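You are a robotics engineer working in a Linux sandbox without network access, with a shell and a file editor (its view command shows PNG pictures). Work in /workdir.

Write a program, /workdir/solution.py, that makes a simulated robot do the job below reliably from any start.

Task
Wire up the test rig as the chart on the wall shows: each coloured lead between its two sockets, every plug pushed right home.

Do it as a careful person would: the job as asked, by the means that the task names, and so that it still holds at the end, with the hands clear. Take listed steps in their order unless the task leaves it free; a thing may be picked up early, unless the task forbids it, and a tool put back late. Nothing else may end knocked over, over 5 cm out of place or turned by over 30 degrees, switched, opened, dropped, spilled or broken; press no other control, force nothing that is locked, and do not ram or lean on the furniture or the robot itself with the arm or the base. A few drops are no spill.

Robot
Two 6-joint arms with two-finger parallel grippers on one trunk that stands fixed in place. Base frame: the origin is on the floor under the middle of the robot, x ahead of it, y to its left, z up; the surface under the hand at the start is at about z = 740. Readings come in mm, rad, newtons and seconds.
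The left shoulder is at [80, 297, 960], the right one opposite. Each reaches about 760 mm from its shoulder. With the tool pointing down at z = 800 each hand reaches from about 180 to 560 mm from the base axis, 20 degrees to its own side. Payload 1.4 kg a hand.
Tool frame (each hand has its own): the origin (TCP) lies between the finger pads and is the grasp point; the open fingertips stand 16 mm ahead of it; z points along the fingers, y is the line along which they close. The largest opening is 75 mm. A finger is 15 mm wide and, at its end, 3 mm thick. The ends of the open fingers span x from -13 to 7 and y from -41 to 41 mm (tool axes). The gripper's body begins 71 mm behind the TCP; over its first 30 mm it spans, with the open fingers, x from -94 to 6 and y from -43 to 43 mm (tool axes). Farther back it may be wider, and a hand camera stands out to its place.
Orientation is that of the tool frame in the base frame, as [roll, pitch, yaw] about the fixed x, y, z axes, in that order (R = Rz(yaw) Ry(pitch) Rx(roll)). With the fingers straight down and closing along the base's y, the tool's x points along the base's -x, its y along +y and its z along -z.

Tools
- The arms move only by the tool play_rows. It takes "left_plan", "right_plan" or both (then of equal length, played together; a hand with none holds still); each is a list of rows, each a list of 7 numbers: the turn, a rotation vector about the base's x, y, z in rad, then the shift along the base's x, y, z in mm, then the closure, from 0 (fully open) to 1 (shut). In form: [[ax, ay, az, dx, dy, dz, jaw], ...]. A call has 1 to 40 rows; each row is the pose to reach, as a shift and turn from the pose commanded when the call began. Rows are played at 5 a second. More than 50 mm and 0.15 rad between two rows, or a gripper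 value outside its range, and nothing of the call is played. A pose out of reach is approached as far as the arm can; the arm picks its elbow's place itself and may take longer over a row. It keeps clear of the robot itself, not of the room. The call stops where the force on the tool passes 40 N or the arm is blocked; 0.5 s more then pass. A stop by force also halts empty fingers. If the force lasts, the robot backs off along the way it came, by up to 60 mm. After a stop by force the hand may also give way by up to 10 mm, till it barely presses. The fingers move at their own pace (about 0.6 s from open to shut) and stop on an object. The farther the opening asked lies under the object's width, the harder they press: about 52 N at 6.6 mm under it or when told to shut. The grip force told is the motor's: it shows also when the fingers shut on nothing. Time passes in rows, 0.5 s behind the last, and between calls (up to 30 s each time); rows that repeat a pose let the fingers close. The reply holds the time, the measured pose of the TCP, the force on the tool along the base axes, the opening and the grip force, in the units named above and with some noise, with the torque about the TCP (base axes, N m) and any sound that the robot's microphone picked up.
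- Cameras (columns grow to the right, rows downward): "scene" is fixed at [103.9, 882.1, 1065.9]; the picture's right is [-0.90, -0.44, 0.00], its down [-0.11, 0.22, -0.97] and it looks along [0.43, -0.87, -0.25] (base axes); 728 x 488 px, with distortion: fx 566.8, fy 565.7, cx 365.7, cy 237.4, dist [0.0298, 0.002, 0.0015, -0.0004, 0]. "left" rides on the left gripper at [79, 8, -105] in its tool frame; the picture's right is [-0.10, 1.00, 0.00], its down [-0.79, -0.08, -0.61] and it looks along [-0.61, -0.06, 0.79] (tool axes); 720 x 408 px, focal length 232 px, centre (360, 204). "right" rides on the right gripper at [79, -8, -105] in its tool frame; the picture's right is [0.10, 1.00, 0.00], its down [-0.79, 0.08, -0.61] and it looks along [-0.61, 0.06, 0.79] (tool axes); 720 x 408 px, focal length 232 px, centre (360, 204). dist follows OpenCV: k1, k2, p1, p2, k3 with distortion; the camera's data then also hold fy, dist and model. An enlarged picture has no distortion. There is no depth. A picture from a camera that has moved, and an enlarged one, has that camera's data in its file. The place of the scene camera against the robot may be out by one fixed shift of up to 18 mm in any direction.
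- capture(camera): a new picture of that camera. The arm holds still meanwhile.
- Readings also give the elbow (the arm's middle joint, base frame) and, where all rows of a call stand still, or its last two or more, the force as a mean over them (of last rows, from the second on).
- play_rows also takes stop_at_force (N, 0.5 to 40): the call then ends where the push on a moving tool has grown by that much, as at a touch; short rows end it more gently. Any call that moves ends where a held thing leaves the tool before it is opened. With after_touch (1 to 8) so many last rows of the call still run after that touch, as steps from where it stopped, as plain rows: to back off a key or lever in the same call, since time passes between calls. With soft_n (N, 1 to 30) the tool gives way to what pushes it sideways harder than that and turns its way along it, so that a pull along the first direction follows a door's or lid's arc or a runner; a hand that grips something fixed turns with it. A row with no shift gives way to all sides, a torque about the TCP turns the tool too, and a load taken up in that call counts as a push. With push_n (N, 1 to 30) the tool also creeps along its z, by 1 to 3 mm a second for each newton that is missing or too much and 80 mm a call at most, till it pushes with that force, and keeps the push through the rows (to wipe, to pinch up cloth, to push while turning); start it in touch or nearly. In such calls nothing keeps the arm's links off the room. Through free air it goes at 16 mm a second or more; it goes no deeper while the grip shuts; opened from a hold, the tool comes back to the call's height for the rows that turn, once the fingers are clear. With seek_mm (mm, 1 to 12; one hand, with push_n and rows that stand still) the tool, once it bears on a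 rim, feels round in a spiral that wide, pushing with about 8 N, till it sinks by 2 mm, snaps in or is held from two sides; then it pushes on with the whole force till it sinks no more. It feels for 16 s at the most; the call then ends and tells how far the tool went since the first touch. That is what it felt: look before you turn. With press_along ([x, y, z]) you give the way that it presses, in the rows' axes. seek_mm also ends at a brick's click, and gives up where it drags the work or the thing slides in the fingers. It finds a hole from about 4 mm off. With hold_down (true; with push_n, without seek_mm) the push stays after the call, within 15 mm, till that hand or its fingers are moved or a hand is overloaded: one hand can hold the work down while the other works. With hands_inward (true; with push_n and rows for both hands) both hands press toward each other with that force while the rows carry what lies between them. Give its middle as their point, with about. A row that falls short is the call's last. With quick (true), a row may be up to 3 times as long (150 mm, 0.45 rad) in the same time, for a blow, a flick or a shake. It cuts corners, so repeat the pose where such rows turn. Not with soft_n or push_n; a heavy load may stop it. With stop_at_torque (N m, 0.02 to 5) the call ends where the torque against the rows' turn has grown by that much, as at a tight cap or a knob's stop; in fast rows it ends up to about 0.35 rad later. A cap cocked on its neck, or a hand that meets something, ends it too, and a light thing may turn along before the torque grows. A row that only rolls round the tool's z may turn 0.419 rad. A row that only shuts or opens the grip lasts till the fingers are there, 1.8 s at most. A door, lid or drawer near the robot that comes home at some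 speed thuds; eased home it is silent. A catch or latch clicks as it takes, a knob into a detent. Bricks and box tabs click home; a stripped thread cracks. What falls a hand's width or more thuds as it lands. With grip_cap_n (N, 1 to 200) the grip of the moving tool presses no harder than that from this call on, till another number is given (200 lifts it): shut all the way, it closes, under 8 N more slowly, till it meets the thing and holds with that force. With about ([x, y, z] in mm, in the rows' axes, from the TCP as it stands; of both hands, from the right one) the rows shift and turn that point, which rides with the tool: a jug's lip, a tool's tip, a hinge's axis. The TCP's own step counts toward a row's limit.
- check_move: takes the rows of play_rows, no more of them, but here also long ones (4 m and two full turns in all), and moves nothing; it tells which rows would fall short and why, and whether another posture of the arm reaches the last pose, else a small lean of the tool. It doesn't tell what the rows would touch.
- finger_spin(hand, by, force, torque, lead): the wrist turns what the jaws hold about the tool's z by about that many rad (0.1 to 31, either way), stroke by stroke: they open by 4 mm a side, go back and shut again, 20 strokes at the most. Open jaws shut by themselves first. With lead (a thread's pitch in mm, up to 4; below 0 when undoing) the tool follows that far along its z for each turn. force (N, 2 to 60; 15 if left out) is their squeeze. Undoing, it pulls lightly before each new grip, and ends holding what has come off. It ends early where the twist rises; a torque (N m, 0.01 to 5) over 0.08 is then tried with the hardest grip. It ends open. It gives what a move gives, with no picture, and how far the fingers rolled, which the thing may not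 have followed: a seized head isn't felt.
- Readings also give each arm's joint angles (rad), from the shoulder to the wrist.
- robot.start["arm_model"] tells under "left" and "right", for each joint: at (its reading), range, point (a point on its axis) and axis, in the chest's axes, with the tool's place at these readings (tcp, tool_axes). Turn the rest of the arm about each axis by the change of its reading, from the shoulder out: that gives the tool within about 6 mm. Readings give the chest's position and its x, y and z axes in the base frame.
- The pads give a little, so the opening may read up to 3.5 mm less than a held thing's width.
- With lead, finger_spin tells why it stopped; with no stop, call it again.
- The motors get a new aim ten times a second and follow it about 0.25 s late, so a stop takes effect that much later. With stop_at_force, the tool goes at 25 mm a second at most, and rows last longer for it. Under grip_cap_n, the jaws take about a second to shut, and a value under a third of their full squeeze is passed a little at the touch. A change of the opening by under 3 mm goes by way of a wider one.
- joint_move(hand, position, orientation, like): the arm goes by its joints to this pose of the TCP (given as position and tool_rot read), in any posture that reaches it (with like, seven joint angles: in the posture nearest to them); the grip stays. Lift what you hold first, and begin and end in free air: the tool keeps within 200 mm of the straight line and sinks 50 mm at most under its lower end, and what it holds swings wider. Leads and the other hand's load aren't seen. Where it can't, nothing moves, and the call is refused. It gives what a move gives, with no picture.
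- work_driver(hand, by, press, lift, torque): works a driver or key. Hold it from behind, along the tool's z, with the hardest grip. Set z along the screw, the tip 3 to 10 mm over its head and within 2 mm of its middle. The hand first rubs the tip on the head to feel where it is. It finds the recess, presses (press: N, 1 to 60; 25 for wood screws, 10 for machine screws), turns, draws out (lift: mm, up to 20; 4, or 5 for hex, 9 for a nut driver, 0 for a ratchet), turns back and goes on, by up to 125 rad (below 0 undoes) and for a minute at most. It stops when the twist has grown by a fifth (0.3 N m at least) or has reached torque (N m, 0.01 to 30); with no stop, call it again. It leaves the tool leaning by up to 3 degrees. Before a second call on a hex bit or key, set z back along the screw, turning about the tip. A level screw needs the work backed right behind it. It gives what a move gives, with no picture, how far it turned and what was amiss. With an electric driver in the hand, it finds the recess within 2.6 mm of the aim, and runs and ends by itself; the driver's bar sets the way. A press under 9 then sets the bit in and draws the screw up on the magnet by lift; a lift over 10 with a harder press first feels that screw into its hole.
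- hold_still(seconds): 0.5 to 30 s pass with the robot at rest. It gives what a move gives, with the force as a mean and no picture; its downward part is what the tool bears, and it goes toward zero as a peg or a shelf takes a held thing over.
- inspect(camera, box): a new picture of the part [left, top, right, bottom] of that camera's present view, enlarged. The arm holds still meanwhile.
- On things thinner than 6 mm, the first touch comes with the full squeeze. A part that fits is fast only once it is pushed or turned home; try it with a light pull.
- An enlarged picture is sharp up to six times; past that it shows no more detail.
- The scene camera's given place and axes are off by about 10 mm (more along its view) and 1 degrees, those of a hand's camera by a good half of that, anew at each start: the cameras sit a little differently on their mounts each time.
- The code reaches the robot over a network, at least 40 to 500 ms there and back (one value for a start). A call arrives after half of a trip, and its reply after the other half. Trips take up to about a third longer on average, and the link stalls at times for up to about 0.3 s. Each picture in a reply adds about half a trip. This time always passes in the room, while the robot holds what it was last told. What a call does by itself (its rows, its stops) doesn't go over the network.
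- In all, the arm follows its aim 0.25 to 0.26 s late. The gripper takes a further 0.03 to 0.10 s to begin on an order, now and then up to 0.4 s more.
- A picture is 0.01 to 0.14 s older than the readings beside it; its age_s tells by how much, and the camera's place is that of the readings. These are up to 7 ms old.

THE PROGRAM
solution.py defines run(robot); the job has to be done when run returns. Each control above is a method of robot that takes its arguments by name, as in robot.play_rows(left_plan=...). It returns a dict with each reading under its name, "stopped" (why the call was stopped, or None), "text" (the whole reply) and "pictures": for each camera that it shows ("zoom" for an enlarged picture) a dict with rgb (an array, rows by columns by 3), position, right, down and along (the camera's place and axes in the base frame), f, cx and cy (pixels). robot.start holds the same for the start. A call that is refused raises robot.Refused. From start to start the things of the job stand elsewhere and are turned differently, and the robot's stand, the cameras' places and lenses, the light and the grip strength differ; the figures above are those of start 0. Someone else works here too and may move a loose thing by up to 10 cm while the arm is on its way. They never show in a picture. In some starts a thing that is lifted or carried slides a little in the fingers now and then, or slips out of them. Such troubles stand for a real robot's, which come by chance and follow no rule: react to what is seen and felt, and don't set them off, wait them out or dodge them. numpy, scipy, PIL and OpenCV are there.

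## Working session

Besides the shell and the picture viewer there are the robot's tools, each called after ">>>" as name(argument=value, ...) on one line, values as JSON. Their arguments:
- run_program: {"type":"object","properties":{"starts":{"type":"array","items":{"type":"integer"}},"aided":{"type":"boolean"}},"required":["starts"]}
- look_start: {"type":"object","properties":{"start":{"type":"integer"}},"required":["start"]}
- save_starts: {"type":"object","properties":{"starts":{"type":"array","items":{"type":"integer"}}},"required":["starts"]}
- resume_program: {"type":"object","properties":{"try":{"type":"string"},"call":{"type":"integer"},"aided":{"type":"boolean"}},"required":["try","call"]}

Start 0 reads:
time_s: 0.0
left_position: [304.6, 250.8, 989.9]
left_tool_rot: [-3.14, -0.004, 3.133]
left_contact_force: [-0.2, 0.1, -0.4]
left_ft_torque: [-0.01, 0.04, 0.01]
left_grip_width: 75.0
left_gripper_force: 0.1
left_joint angles: [0.169, 0.082, 0.0, 1.702, 1.361, 1.569, 0.161]
left_elbow: [100.9, 293.0, 1222.9]
right_position: [305.0, -385.3, 987.6]
right_tool_rot: [-3.14, -0.019, 3.126]
right_contact_force: [0.0, -1.0, -0.2]
right_ft_torque: [0.02, 0.01, 0.01]
right_grip_width: 75.0
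right_gripper_force: 0.0
right_joint angles: [-0.286, 0.127, 0.0, 1.663, 1.368, 1.578, -0.269]
right_elbow: [111.0, -314.9, 1221.9]
chest position: [-0.1, 0.0, 959.9]
chest axes: [[1.0, 0.0, 0.0], [0.0, 1.0, 0.0], [0.0, 0.0, 1.0]]
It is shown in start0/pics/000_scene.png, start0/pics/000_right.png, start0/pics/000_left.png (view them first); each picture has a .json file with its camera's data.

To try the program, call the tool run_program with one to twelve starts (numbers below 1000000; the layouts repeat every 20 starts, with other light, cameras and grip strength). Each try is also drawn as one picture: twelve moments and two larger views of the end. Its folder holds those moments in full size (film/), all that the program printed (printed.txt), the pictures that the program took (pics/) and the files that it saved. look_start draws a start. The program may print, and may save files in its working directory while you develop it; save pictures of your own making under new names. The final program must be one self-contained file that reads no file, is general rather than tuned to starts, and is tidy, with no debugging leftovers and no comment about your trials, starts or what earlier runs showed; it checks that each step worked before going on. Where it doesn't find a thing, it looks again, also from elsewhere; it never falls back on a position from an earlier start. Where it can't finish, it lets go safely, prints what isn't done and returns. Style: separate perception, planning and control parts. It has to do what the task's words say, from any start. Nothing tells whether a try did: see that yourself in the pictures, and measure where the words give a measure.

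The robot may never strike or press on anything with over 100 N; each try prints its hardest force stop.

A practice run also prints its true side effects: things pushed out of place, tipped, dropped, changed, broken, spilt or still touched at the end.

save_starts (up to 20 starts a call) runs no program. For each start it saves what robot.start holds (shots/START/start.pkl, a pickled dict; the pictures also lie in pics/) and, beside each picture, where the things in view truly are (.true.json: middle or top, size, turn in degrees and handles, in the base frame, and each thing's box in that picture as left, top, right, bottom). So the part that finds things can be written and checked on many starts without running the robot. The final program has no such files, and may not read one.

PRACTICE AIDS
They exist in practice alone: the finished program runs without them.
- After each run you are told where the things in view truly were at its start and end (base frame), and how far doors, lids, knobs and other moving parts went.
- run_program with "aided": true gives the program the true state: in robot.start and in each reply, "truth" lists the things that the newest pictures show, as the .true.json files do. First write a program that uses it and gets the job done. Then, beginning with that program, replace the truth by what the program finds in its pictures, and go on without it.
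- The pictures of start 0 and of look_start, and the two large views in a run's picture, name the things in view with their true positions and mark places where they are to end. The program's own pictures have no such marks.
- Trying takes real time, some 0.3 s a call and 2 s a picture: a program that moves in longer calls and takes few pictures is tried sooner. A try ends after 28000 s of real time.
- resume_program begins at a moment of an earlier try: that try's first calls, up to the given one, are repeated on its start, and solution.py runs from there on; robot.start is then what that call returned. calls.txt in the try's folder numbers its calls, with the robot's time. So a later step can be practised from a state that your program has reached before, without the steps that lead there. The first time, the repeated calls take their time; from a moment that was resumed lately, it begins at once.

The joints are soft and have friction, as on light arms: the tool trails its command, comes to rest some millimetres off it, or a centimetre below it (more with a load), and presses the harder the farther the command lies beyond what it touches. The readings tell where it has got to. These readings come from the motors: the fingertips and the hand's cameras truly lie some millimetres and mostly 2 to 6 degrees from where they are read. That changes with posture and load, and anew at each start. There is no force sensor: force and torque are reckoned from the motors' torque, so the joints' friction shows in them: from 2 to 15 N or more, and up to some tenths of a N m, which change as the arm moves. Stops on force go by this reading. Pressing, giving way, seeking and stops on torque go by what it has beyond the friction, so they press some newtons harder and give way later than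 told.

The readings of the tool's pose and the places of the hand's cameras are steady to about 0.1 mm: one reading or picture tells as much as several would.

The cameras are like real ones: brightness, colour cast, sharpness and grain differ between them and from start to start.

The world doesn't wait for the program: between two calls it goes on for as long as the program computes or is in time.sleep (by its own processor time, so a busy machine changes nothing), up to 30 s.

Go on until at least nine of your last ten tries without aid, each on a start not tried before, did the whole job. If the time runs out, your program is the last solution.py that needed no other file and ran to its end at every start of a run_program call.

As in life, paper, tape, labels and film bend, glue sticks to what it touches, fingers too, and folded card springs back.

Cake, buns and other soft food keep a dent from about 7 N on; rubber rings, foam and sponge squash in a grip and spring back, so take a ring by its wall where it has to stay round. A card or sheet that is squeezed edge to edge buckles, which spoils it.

```bash
cd /workdir; ls -laR . | head -50; cat start0/pics/*.json; nproc; free -g; python3 -c "import cv2, scipy, numpy; print(cv2.__version__, scipy.__version__, numpy.__version__)"; pip list 2>/dev/null
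```

```text
.:
total 16
drwxr-xr-x  4 agent agent 4096 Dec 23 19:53 .
drwxr-xr-x 22 root  root  4096 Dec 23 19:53 ..
drwxr-xr-x  2 agent agent 4096 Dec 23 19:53 pics
drwxr-xr-x  3 agent agent 4096 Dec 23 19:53 start0

./pics:
total 8
drwxr-xr-x 2 agent agent 4096 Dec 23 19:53 .
drwxr-xr-x 4 agent agent 4096 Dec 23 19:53 ..

./start0:
total 12
drwxr-xr-x 3 agent agent 4096 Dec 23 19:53 .
drwxr-xr-x 4 agent agent 4096 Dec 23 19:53 ..
drwxr-xr-x 2 agent agent 4096 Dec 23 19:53 pics

./start0/pics:
total 1296
drwxr-xr-x 2 agent agent   4096 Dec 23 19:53 .
drwxr-xr-x 3 agent agent   4096 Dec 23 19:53 ..
-rw-r--r-- 1 agent agent    197 Jan  1  1970 000_left.json
-rw-r--r-- 1 agent agent 429228 Jan  1  1970 000_left.png
-rw-r--r-- 1 agent agent    197 Jan  1  1970 000_right.json
-rw-r--r-- 1 agent agent 393399 Jan  1  1970 000_right.png
-rw-r--r-- 1 agent agent    273 Jan  1  1970 000_scene.json
-rw-r--r-- 1 agent agent 479161 Jan  1  1970 000_scene.png
{"position": [224.0, 260.0, 1095.9], "right": [0.1049, 0.9944, -0.0018], "down": [0.789, -0.0822, 0.6088], "along": [0.6053, -0.0653, -0.7933], "f": 232.0, "cx": 360.0, "cy": 204.0, "age_s": 0.036}{"position": [228.3, -390.5, 1093.8], "right": [-0.0819, 0.9967, -0.0002], "down": [0.8004, 0.0658, 0.5959], "along": [0.5938, 0.0486, -0.8031], "f": 232.0, "cx": 360.0, "cy": 204.0, "age_s": 0.02}{"position": [103.9, 882.1, 1065.9], "right": [-0.8982, -0.4396, 0.0], "down": [-0.1086, 0.2219, -0.969], "along": [0.4259, -0.8704, -0.2471], "f": 566.8, "cx": 365.7, "cy": 237.4, "fy": 565.7, "dist": [0.0298, 0.002, 0.0015, -0.0004, 0], "model": "radial", "age_s": 0.043}2
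               total        used        free      shared  buff/cache   available
Mem:               3           0           3           0           0           3
Swap:              0           0           0
4.12.0 1.16.1 2.3.5
```

View /workdir/start0/pics/000_scene.png

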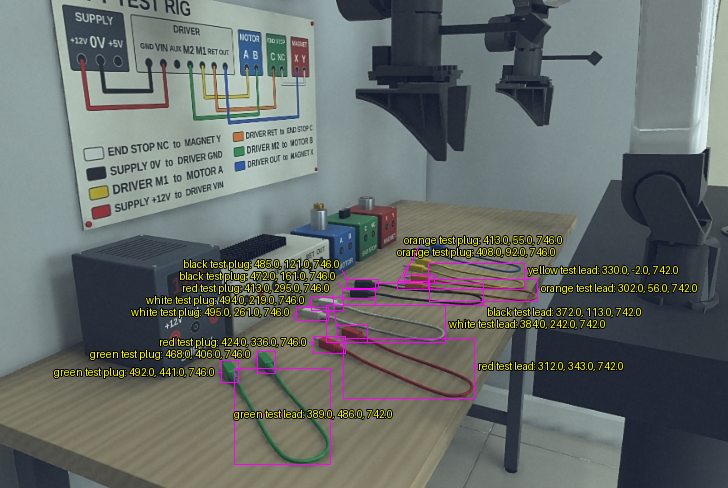

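View /workdir/start0/pics/000_right.png

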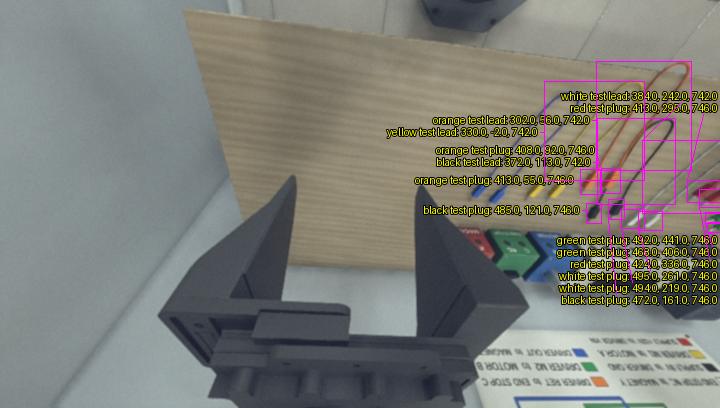

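View /workdir/start0/pics/000_left.png

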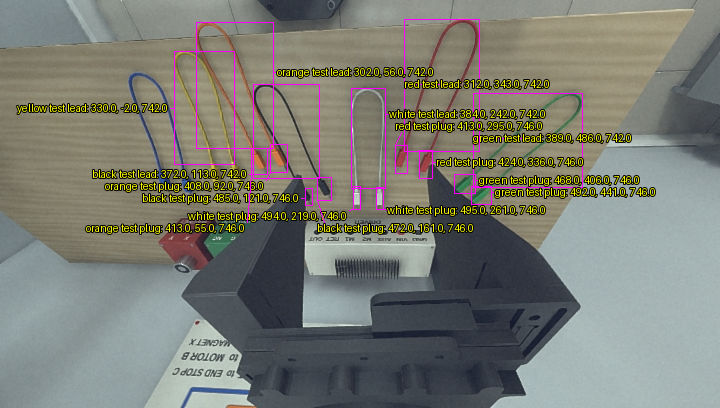

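>>> save_starts(starts=[0,1,2,3,4,5,6,7,8,9,10,11,12,13,14,15,16,17,18,19])

```text
shots/0: start.pkl, pics/000_scene.true.json, pics/000_right.true.json, pics/000_left.true.json
shots/1: start.pkl, pics/000_scene.true.json, pics/000_right.true.json, pics/000_left.true.json
shots/2: start.pkl, pics/000_scene.true.json, pics/000_right.true.json, pics/000_left.true.json
shots/3: start.pkl, pics/000_scene.true.json, pics/000_right.true.json, pics/000_left.true.json
shots/4: start.pkl, pics/000_scene.true.json, pics/000_right.true.json, pics/000_left.true.json
shots/5: start.pkl, pics/000_scene.true.json, pics/000_right.true.json, pics/000_left.true.json
shots/6: start.pkl, pics/000_scene.true.json, pics/000_right.true.json, pics/000_left.true.json
shots/7: start.pkl, pics/000_scene.true.json, pics/000_right.true.json, pics/000_left.true.json
shots/8: start.pkl, pics/000_scene.true.json, pics/000_right.true.json, pics/000_left.true.json
shots/9: start.pkl, pics/000_scene.true.json, pics/000_right.true.json, pics/000_left.true.json
shots/10: start.pkl, pics/000_scene.true.json, pics/000_right.true.json, pics/000_left.true.json
shots/11: start.pkl, pics/000_scene.true.json, pics/000_right.true.json, pics/000_left.true.json
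shots/12: start.pkl, pics/000_scene.true.json, pics/000_right.true.json, pics/000_left.true.json
shots/13: start.pkl, pics/000_scene.true.json, pics/000_right.true.json, pics/000_left.true.json
shots/14: start.pkl, pics/000_scene.true.json, pics/000_right.true.json, pics/000_left.true.json
shots/15: start.pkl, pics/000_scene.true.json, pics/000_right.true.json, pics/000_left.true.json
shots/16: start.pkl, pics/000_scene.true.json, pics/000_right.true.json, pics/000_left.true.json
shots/17: start.pkl, pics/000_scene.true.json, pics/000_right.true.json, pics/000_left.true.json
shots/18: start.pkl, pics/000_scene.true.json, pics/000_right.true.json, pics/000_left.true.json
shots/19: start.pkl, pics/000_scene.true.json, pics/000_right.true.json, pics/000_left.true.json
```

```bash
cd /workdir; ls -R shots/0; cat shots/0/pics/000_left.true.json; echo; python3 -c "
import pickle
d=pickle.load(open('shots/0/start.pkl','rb'))
for k,v in d.items():
    if k=='pictures':
        for c,p in v.items(): print(c,{a:(b.shape if a=='rgb' else b) for a,b in p.items()})
    else: print(k,v)
"
```

```text
shots/0:
pics
start.pkl

shots/0/pics:
000_left.json
000_left.png
000_left.true.json
000_right.json
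000_right.png
000_right.true.json
000_scene.json
000_scene.png
000_scene.true.json
{"time_s": 0.0, "things": [{"name": "green test lead", "centre": [389.0, 486.0, 742.0], "corners": [[343.0, 539.0, 742.0], [322.0, 517.0, 742.0], [447.0, 420.0, 746.0], [471.0, 455.0, 746.0]], "top_z": 746.0, "box": [473, 93, 582, 187]}, {"name": "green test plug", "centre": [492.0, 441.0, 746.0], "size": [12.0, 12.0, 52.0], "yaw": -125.0, "tilt": 90, "foot_top_z": [740.0, 752.0], "box": [471, 186, 491, 204]}, {"name": "green test plug", "centre": [468.0, 406.0, 746.0], "size": [12.0, 12.0, 52.0], "yaw": -125.0, "tilt": 90, "foot_top_z": [740.0, 752.0], "box": [454, 174, 475, 193]}, {"name": "red test lead", "centre": [312.0, 343.0, 742.0], "corners": [[251.0, 377.0, 742.0], [238.0, 348.0, 742.0], [389.0, 302.0, 746.0], [400.0, 342.0, 746.0]], "top_z": 746.0, "box": [404, 19, 479, 151]}, {"name": "red test plug", "centre": [424.0, 336.0, 746.0], "size": [12.0, 12.0, 52.0], "yaw": -104.0, "tilt": 90, "foot_top_z": [740.0, 752.0], "box": [419, 150, 432, 178]}, {"name": "red test plug", "centre": [413.0, 295.0, 746.0], "size": [12.0, 12.0, 52.0], "yaw": -104.0, "tilt": 90, "foot_top_z": [740.0, 752.0], "box": [395, 145, 407, 173]}, {"name": "white test lead", "centre": [384.0, 242.0, 742.0], "corners": [[470.0, 261.0, 746.0], [311.0, 257.0, 742.0], [316.0, 226.0, 742.0], [469.0, 219.0, 746.0]], "top_z": 746.0, "box": [351, 88, 385, 188]}, {"name": "white test plug", "centre": [495.0, 261.0, 746.0], "size": [12.0, 12.0, 52.0], "yaw": -91.0, "tilt": 90, "foot_top_z": [740.0, 752.0], "box": [376, 187, 383, 209]}, {"name": "white test plug", "centre": [494.0, 219.0, 746.0], "size": [12.0, 12.0, 52.0], "yaw": -91.0, "tilt": 90, "foot_top_z": [740.0, 752.0], "box": [353, 186, 360, 209]}, {"name": "black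 test lead", "centre": [372.0, 113.0, 742.0], "corners": [[448.0, 153.0, 746.0], [300.0, 113.0, 742.0], [305.0, 82.0, 742.0], [461.0, 113.0, 746.0]], "top_z": 746.0, "box": [253, 84, 319, 178]}, {"name": "black test plug", "centre": [472.0, 161.0, 746.0], "size": [12.0, 12.0, 52.0], "yaw": -72.0, "tilt": 90, "foot_top_z": [740.0, 752.0], "box": [317, 177, 331, 200]}, {"name": "black test plug", "centre": [485.0, 121.0, 746.0], "size": [12.0, 12.0, 52.0], "yaw": -72.0, "tilt": 90, "foot_top_z": [740.0, 752.0], "box": [305, 188, 312, 205]}, {"name": "orange test lead", "centre": [302.0, 56.0, 742.0], "corners": [[384.0, 86.0, 746.0], [228.0, 59.0, 742.0], [232.0, 33.0, 742.0], [389.0, 52.0, 746.0]], "top_z": 746.0, "box": [196, 22, 273, 148]}, {"name": "orange test plug", "centre": [408.0, 92.0, 746.0], "size": [12.0, 12.0, 52.0], "yaw": -77.0, "tilt": 90, "foot_top_z": [740.0, 752.0], "box": [270, 144, 287, 172]}, {"name": "orange test plug", "centre": [413.0, 55.0, 746.0], "size": [12.0, 12.0, 52.0], "yaw": -82.0, "tilt": 90, "foot_top_z": [740.0, 752.0], "box": [251, 148, 267, 174]}, {"name": "yellow test lead", "centre": [330.0, -2.0, 742.0], "corners": [[262.0, 20.0, 742.0], [258.0, -11.0, 742.0], [416.0, -31.0, 746.0], [413.0, 7.0, 746.0]], "top_z": 746.0, "box": [174, 51, 234, 164]}]}
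stopped None
text time_s: 0.0
left_position: [304.6, 250.8, 989.9]
left_tool_rot: [-3.14, -0.004, 3.133]
left_contact_force: [-0.2, 0.1, -0.4]
left_ft_torque: [-0.01, 0.04, 0.01]
left_grip_width: 75.0
left_gripper_force: 0.1
left_joint angles: [0.169, 0.082, 0.0, 1.702, 1.361, 1.569, 0.161]
left_elbow: [100.9, 293.0, 1222.9]
right_position: [305.0, -385.3, 987.6]
right_tool_rot: [-3.14, -0.019, 3.126]
right_contact_force: [0.0, -1.0, -0.2]
right_ft_torque: [0.02, 0.01, 0.01]
right_grip_width: 75.0
right_gripper_force: 0.0
right_joint angles: [-0.286, 0.127, 0.0, 1.663, 1.368, 1.578, -0.269]
right_elbow: [111.0, -314.9, 1221.9]
chest position: [-0.1, 0.0, 959.9]
chest axes: [[1.0, 0.0, 0.0], [0.0, 1.0, 0.0], [0.0, 0.0, 1.0]]
time_s 0.0
left_position [304.6, 250.8, 989.9]
left_tool_rot [-3.14, -0.004, 3.133]
left_contact_force [-0.2, 0.1, -0.4]
left_ft_torque [-0.01, 0.04, 0.01]
left_grip_width 75.0
left_gripper_force 0.1
left_joint angles [0.169, 0.082, 0.0, 1.702, 1.361, 1.569, 0.161]
left_elbow [100.9, 293.0, 1222.9]
right_position [305.0, -385.3, 987.6]
right_tool_rot [-3.14, -0.019, 3.126]
right_contact_force [0.0, -1.0, -0.2]
right_ft_torque [0.02, 0.01, 0.01]
right_grip_width 75.0
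right_gripper_force 0.0
right_joint angles [-0.286, 0.127, 0.0, 1.663, 1.368, 1.578, -0.269]
right_elbow [111.0, -314.9, 1221.9]
chest position [-0.1, 0.0, 959.9]
chest axes [[1.0, 0.0, 0.0], [0.0, 1.0, 0.0], [0.0, 0.0, 1.0]]
scene {'position': array([ 103.9,  882.1, 1065.9]), 'right': array([-0.8982, -0.4396,  0.    ]), 'down': array([-0.1086,  0.2219, -0.969 ]), 'along': array([ 0.4259, -0.8704, -0.2471]), 'f': 566.8, 'cx': 365.7, 'cy': 237.4, 'fy': 565.7, 'dist': array([ 0.0298,  0.002 ,  0.0015, -0.0004,  0.    ]), 'model': 'radial', 'age_s': 0.043, 'rgb': (488, 728, 3)}
right {'position': array([ 228.3, -390.5, 1093.8]), 'right': array([-8.190e-02,  9.967e-01, -2.000e-04]), 'down': array([0.8004, 0.0658, 0.5959]), 'along': array([ 0.5938,  0.0486, -0.8031]), 'f': 232.0, 'cx': 360.0, 'cy': 204.0, 'age_s': 0.02, 'rgb': (408, 720, 3)}
left {'position': array([ 224. ,  260. , 1095.9]), 'right': array([ 0.1049,  0.9944, -0.0018]), 'down': array([ 0.789 , -0.0822,  0.6088]), 'along': array([ 0.6053, -0.0653, -0.7933]), 'f': 232.0, 'cx': 360.0, 'cy': 204.0, 'age_s': 0.036, 'rgb': (408, 720, 3)}
arm_model {'left': {'at': [0.1686, 0.08151, 0.0, 1.70205, 1.36101, 1.56888, 0.16074], 'range': [[-2.58309, 3.01942], [-1.53589, 2.05949], [0.0, 0.0], [0.03491, 3.05433], [-1.53589, 1.53589], [0.03491, 3.10669], [-2.05949, 2.05949]], 'point': [[60.0, 300.0, -40.9], [79.7, 296.6, 0.0], [79.7, 296.6, 0.0], [100.9, 293.0, 263.1], [349.5, 250.7, 270.0], [388.2, 244.1, 195.9], [349.1, 250.7, 160.7]], 'axis': [[0.0, 0.0, -1.0], [0.1679, 0.9858, 0.0], [0.0, 0.0, 0.0], [0.1679, 0.9858, 0.0], [0.1679, 0.9858, 0.0], [0.9858, -0.1679, -0.0029], [0.0032, 0.0014, 1.0]], 'slides': [False, False, False, False, False, False, False], 'tcp': [304.7, 250.9, 29.9], 'tool_axes': [[-1.0, 0.0079, 0.0032],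 [0.0079, 1.0, -0.0014], [-0.0032, -0.0014, -1.0]]}, 'right': {'at': [-0.28571, 0.12758, 0.0, 1.66278, 1.36904, 1.57795, -0.26948], 'range': [[-2.58309, 3.01942], [-1.53589, 2.05949], [0.0, 0.0], [0.03491, 3.05433], [-1.53589, 1.53589], [0.03491, 3.10669], [-2.05949, 2.05949]], 'point': [[60.0, -300.0, -40.9], [79.2, -305.6, 0.0], [79.2, -305.6, 0.0], [111.4, -315.1, 261.9], [353.4, -386.2, 267.0], [390.0, -396.9, 192.3], [351.4, -385.9, 157.7]], 'axis': [[0.0, 0.0, 1.0], [0.2818, 0.9595, 0.0], [0.0, 0.0, 0.0], [0.2818, 0.9595, 0.0], [0.2818, 0.9595, 0.0], [-0.9593, 0.2818, 0.018], [-0.0193, -0.0018, -0.9998]], 'slides': [False, False, False, False, False, False, False], 'tcp': [304.9, -385.4, 27.6], 'tool_axes': [[-0.9997, 0.0162, 0.0192], [0.0162, 0.9999, -0.0021], [-0.0193, -0.0018, -0.9998]]}}
```

```bash
cd /workdir; mkdir -p v; cat > mont.py <<'E'
import sys,cv2,numpy as np
def mont(files,cols,out,scale=1):
    ims=[cv2.imread(f) if isinstance(f,str) else f for f in files]
    if scale!=1: ims=[cv2.resize(i,None,fx=scale,fy=scale,interpolation=cv2.INTER_CUBIC if scale>1 else cv2.INTER_AREA) for i in ims]
    h=max(i.shape[0] for i in ims);w=max(i.shape[1] for i in ims)
    rows=(len(ims)+cols-1)//cols
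    M=np.zeros((rows*h,cols*w,3),np.uint8)
    for k,i in enumerate(ims): M[k//cols*h:k//cols*h+i.shape[0],k%cols*w:k%cols*w+i.shape[1]]=i
    cv2.imwrite(out,M)
if __name__=='__main__':
    mont(sys.argv[4:],int(sys.argv[1]),sys.argv[3],float(sys.argv[2]))
E
python3 mont.py 2 1 v/a.png shots/{0,1,2,3,4,5}/pics/000_scene.png;python3 mont.py 2 1 v/b.png shots/{0,1,2,3,4,5}/pics/000_left.png
```

```text
(no output)
```

View /workdir/v/a.png

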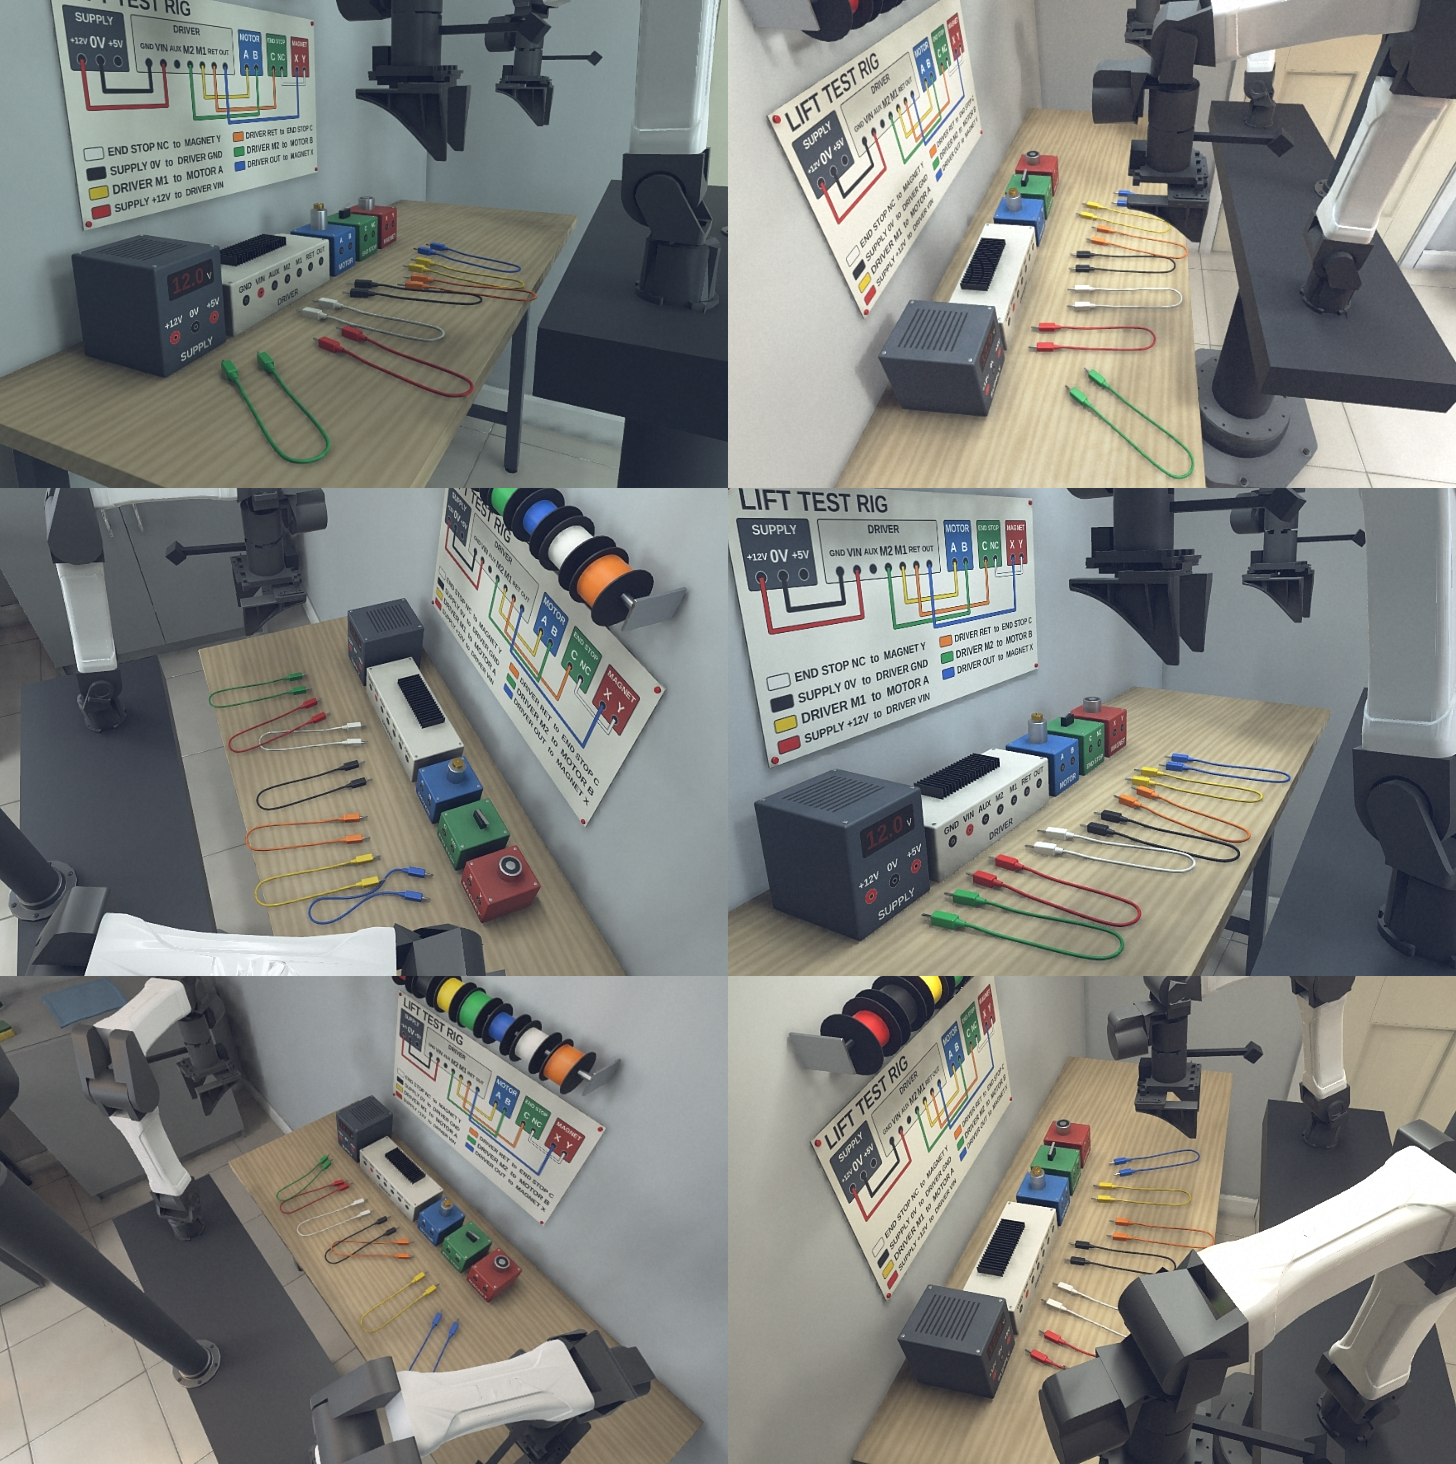

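View /workdir/v/b.png

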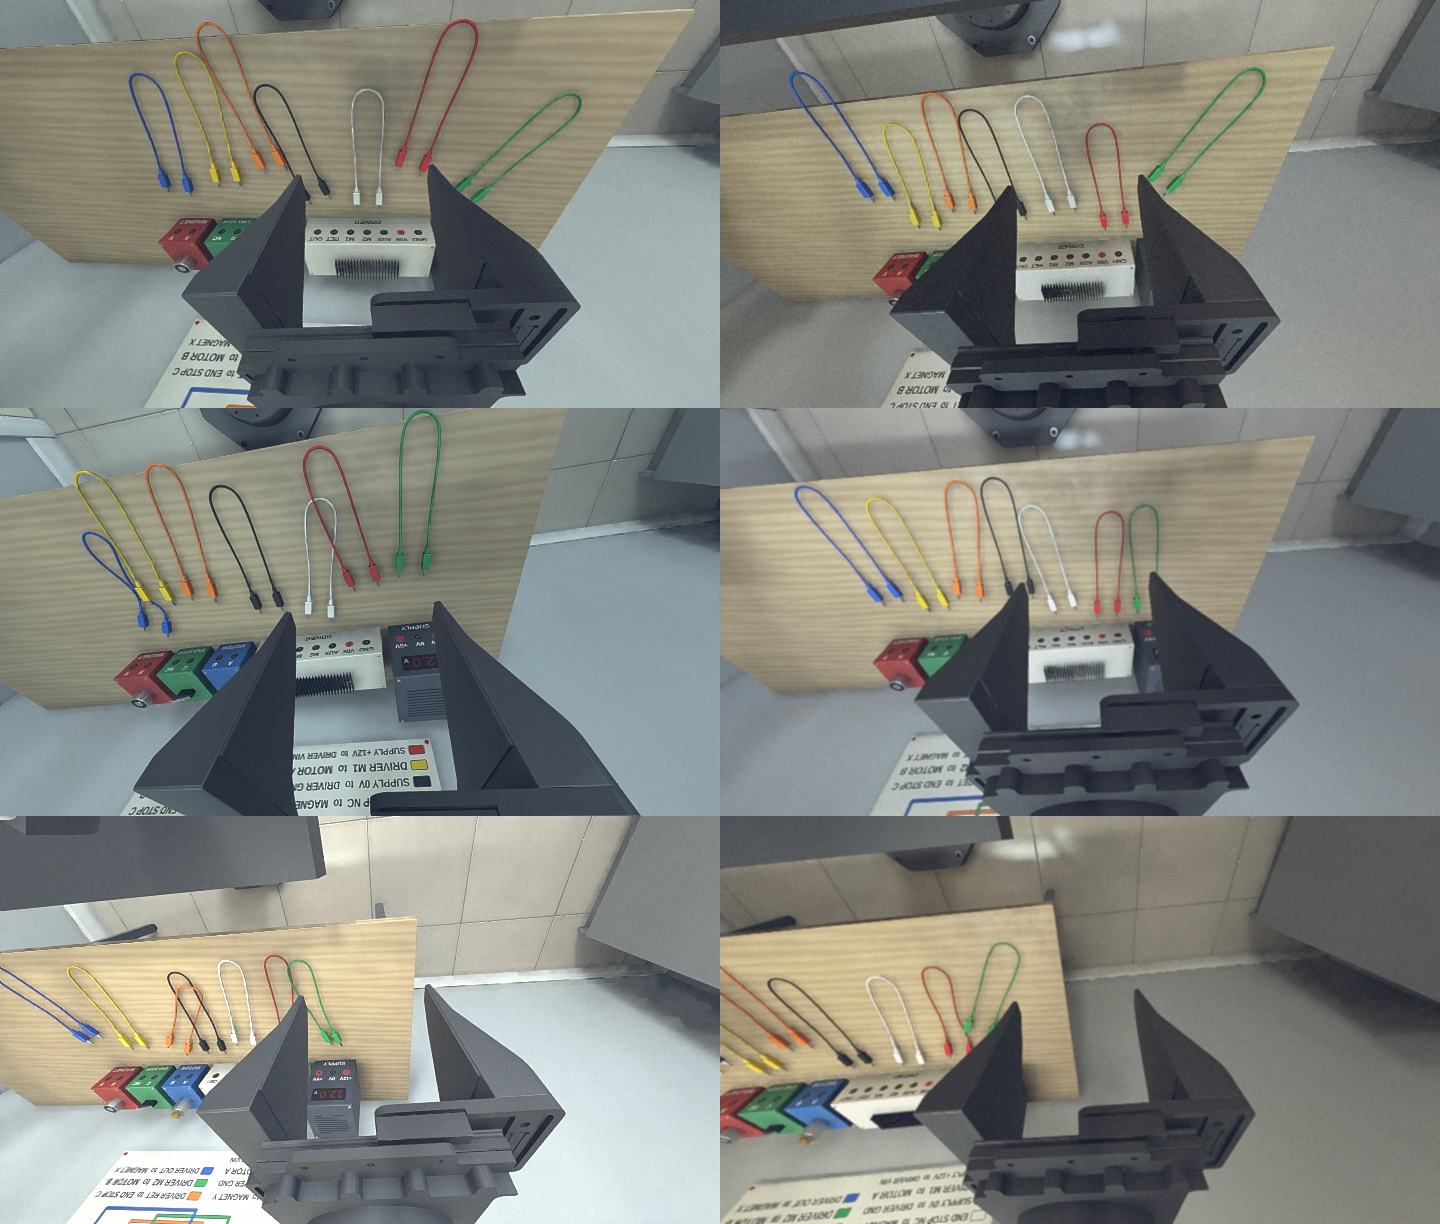

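```bash
cd /workdir; python3 mont.py 3 0.9 v/a.png shots/{6,7,8,9,10,11,12,13,14}/pics/000_scene.png;python3 mont.py 3 0.9 v/b.png shots/{15,16,17,18,19}/pics/000_scene.png
python3 -c "
import pickle,json,numpy as np
from scipy.spatial.transform import Rotation as R
np.set_printoptions(precision=2,suppress=True,linewidth=200)
for s in range(20):
    d=pickle.load(open(f'shots/{s}/start.pkl','rb'))
    o=[s,d['chest position'],d['left_position'],d['right_position']]
    print(*o)
    for h in ['left','right']:
        p=d['pictures'][h];Rt=R.from_euler('xyz',d[h+'_tool_rot']).as_matrix()
        print('    ',h,Rt.T@(p['position']-d[h+'_position']),Rt.T@p['along'],Rt.T@p['right'],p['f'],p['cx'],p['cy'],p['rgb'].shape,p.get('dist'))
names=set()
for s in range(20):
  for c in ['left','right','scene']:
    for t in json.load(open(f'shots/{s}/pics/000_{c}.true.json'))['things']: names.add(t['name'])
print(names)
"
```

```text
0 [-0.1, 0.0, 959.9] [304.6, 250.8, 989.9] [305.0, -385.3, 987.6]
     left [  81.1     8.34 -105.69] [-0.61 -0.06  0.79] [-0.1  1.  -0. ] 232.0 360.0 204.0 (408, 720, 3) None
     right [  78.61   -6.56 -104.72] [-0.61  0.06  0.79] [0.1 1.  0. ] 232.0 360.0 204.0 (408, 720, 3) None
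1 [-0.0, -0.0, 959.9] [269.9, 287.7, 990.8] [304.7, -384.2, 988.8]
     left [  78.72    5.87 -105.54] [-0.61 -0.06  0.79] [-0.1  1.   0. ] 232.0 360.0 204.0 (408, 720, 3) None
     right [  80.54   -7.55 -104.63] [-0.61  0.06  0.79] [0.1 1.  0. ] 232.0 360.0 204.0 (408, 720, 3) None
2 [-0.1, 0.0, 960.0] [329.3, 309.4, 1012.8] [297.2, -403.2, 1010.4]
     left [  78.75    6.64 -105.33] [-0.61 -0.06  0.79] [-0.1  1.   0. ] 232.0 360.0 204.0 (408, 720, 3) None
     right [  79.82   -7.71 -104.71] [-0.61  0.06  0.79] [0.1 1.  0. ] 232.0 360.0 204.0 (408, 720, 3) None
3 [0.0, 0.1, 960.0] [290.4, 168.4, 1030.0] [278.4, -433.3, 986.0]
     left [  77.82    9.62 -105.81] [-0.61 -0.06  0.79] [-0.1  1.   0. ] 232.0 360.0 204.0 (408, 720, 3) None
     right [  78.43   -8.82 -104.81] [-0.61  0.06  0.79] [0.1 1.  0. ] 232.0 360.0 204.0 (408, 720, 3) None
4 [0.1, -0.0, 960.0] [214.7, 495.4, 1030.3] [291.6, -411.6, 987.1]
     left [  79.36    9.49 -105.72] [-0.61 -0.06  0.79] [-0.1  1.   0. ] 232.0 360.0 204.0 (408, 720, 3) None
     right [  78.24   -8.12 -104.81] [-0.61  0.06  0.79] [0.1 1.  0. ] 232.0 360.0 204.0 (408, 720, 3) None
5 [0.2, -0.0, 960.1] [254.3, 473.6, 989.5] [309.3, -124.6, 991.3]
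     left [  79.98    6.52 -105.22] [-0.61 -0.06  0.79] [-0.1  1.  -0. ] 232.0 360.0 204.0 (408, 720, 3) None
     right [  79.53   -7.31 -104.77] [-0.61  0.06  0.79] [ 0.1  1.  -0. ] 232.0 360.0 204.0 (408, 720, 3) None
6 [-0.1, -0.1, 960.0] [198.1, 523.1, 990.6] [270.1, -6.4, 992.3]
     left [  80.77    8.63 -105.68] [-0.61 -0.06  0.79] [-0.09  1.    0.  ] 232.0 360.0 204.0 (408, 720, 3) None
     right [  78.59   -7.15 -104.8 ] [-0.61  0.06  0.79] [0.1 1.  0. ] 232.0 360.0 204.0 (408, 720, 3) None
7 [0.0, 0.1, 960.0] [217.4, 498.2, 1020.7] [293.1, -416.5, 1017.5]
     left [  80.18    6.62 -105.56] [-0.61 -0.06  0.79] [-0.09  1.   -0.  ] 232.0 360.0 204.0 (408, 720, 3) None
     right [  79.3    -7.05 -104.86] [-0.61  0.06  0.79] [0.1 1.  0. ] 232.0 360.0 204.0 (408, 720, 3) None
8 [0.1, -0.1, 959.9] [310.7, 248.2, 990.3] [290.0, -412.7, 987.2]
     left [  80.22    9.32 -105.86] [-0.61 -0.06  0.79] [-0.1  1.   0. ] 232.0 360.0 204.0 (408, 720, 3) None
     right [  78.15   -7.29 -104.57] [-0.61  0.06  0.79] [ 0.1  1.  -0. ] 232.0 360.0 204.0 (408, 720, 3) None
9 [0.0, 0.1, 960.0] [278.1, 283.1, 990.2] [266.9, -57.5, 1017.9]
     left [  77.13    8.59 -105.65] [-0.61 -0.06  0.79] [-0.1  1.  -0. ] 232.0 360.0 204.0 (408, 720, 3) None
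     right [  79.42   -8.82 -104.59] [-0.61  0.06  0.79] [ 0.1  1.  -0. ] 232.0 360.0 204.0 (408, 720, 3) None
10 [-0.2, 0.1, 960.0] [304.3, 136.7, 990.9] [307.4, -125.6, 991.3]
     left [  78.52    8.77 -105.56] [-0.61 -0.06  0.79] [-0.1  1.  -0. ] 232.0 360.0 204.0 (408, 720, 3) None
     right [  78.24   -8.2  -104.94] [-0.61  0.06  0.79] [0.1 1.  0. ] 232.0 360.0 204.0 (408, 720, 3) None
11 [0.0, -0.0, 960.1] [330.5, 255.0, 1018.7] [286.6, -431.2, 1012.8]
     left [  78.03    6.25 -105.97] [-0.61 -0.06  0.79] [-0.1  1.  -0. ] 232.0 360.0 204.0 (408, 720, 3) None
     right [  80.24   -8.3  -104.63] [-0.61  0.06  0.79] [ 0.1  1.  -0. ] 232.0 360.0 204.0 (408, 720, 3) None
12 [-0.0, -0.1, 960.0] [260.3, 465.2, 989.1] [262.7, -458.0, 987.5]
     left [  78.58    9.04 -105.5 ] [-0.61 -0.06  0.79] [-0.1  1.  -0. ] 232.0 360.0 204.0 (408, 720, 3) None
     right [  78.48   -8.44 -104.76] [-0.61  0.06  0.79] [ 0.1  1.  -0. ] 232.0 360.0 204.0 (408, 720, 3) None
13 [0.1, -0.1, 959.9] [303.5, 253.2, 1025.2] [293.1, -407.3, 988.4]
     left [  80.68    8.02 -105.4 ] [-0.61 -0.06  0.79] [-0.1  1.   0. ] 232.0 360.0 204.0 (408, 720, 3) None
     right [  78.77   -6.95 -104.58] [-0.61  0.06  0.79] [ 0.1  1.  -0. ] 232.0 360.0 204.0 (408, 720, 3) None
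14 [0.1, 0.0, 960.1] [268.7, 289.0, 990.1] [278.7, 21.0, 990.6]
     left [  77.65    7.95 -105.85] [-0.61 -0.06  0.79] [-0.1  1.  -0. ] 232.0 360.0 204.0 (408, 720, 3) None
     right [  79.88   -9.03 -104.58] [-0.61  0.06  0.79] [ 0.1  1.  -0. ] 232.0 360.0 204.0 (408, 720, 3) None
15 [0.1, -0.0, 960.1] [348.4, 261.1, 991.0] [292.3, -409.7, 986.9]
     left [  77.92    8.58 -105.53] [-0.61 -0.06  0.79] [-0.1  1.   0. ] 232.0 360.0 204.0 (408, 720, 3) None
     right [  79.07   -8.49 -104.64] [-0.61  0.06  0.79] [0.1 1.  0. ] 232.0 360.0 204.0 (408, 720, 3) None
16 [-0.2, -0.0, 960.0] [295.5, 156.3, 990.3] [279.6, -430.4, 986.4]
     left [  78.3     7.86 -105.15] [-0.61 -0.06  0.79] [-0.1  1.  -0. ] 232.0 360.0 204.0 (408, 720, 3) None
     right [  77.46   -8.43 -102.28] [-0.61  0.06  0.79] [ 0.1  1.  -0. ] 232.0 360.0 204.0 (408, 720, 3) None
17 [-0.1, 0.0, 959.9] [279.1, 279.7, 989.9] [268.4, -31.8, 991.4]
     left [  77.57    7.17 -105.61] [-0.61 -0.06  0.79] [-0.1  1.   0. ] 232.0 360.0 204.0 (408, 720, 3) None
     right [  79.82   -8.69 -104.96] [-0.61  0.06  0.79] [ 0.1  1.  -0. ] 232.0 360.0 204.0 (408, 720, 3) None
18 [0.1, 0.2, 960.0] [259.8, 465.4, 1020.0] [306.1, -129.7, 990.6]
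     left [  79.5     9.5  -105.34] [-0.61 -0.06  0.79] [-0.1  1.  -0. ] 232.0 360.0 204.0 (408, 720, 3) None
     right [  78.15   -8.13 -104.89] [-0.61  0.06  0.79] [ 0.1  1.  -0. ] 232.0 360.0 204.0 (408, 720, 3) None
19 [-0.1, -0.1, 960.0] [328.1, 218.8, 990.5] [264.1, -55.5, 991.6]
     left [  78.1     8.6  -105.56] [-0.61 -0.06  0.79] [-0.1  1.  -0. ] 232.0 360.0 204.0 (408, 720, 3) None
     right [  78.73   -8.8  -104.98] [-0.61  0.06  0.79] [ 0.1  1.  -0. ] 232.0 360.0 204.0 (408, 720, 3) None
{'red test lead', 'white test lead', 'orange test plug', 'white test plug', 'orange test lead', 'yellow test lead', 'red test plug', 'green test plug', 'black test plug', 'black test lead', 'green test lead'}
```

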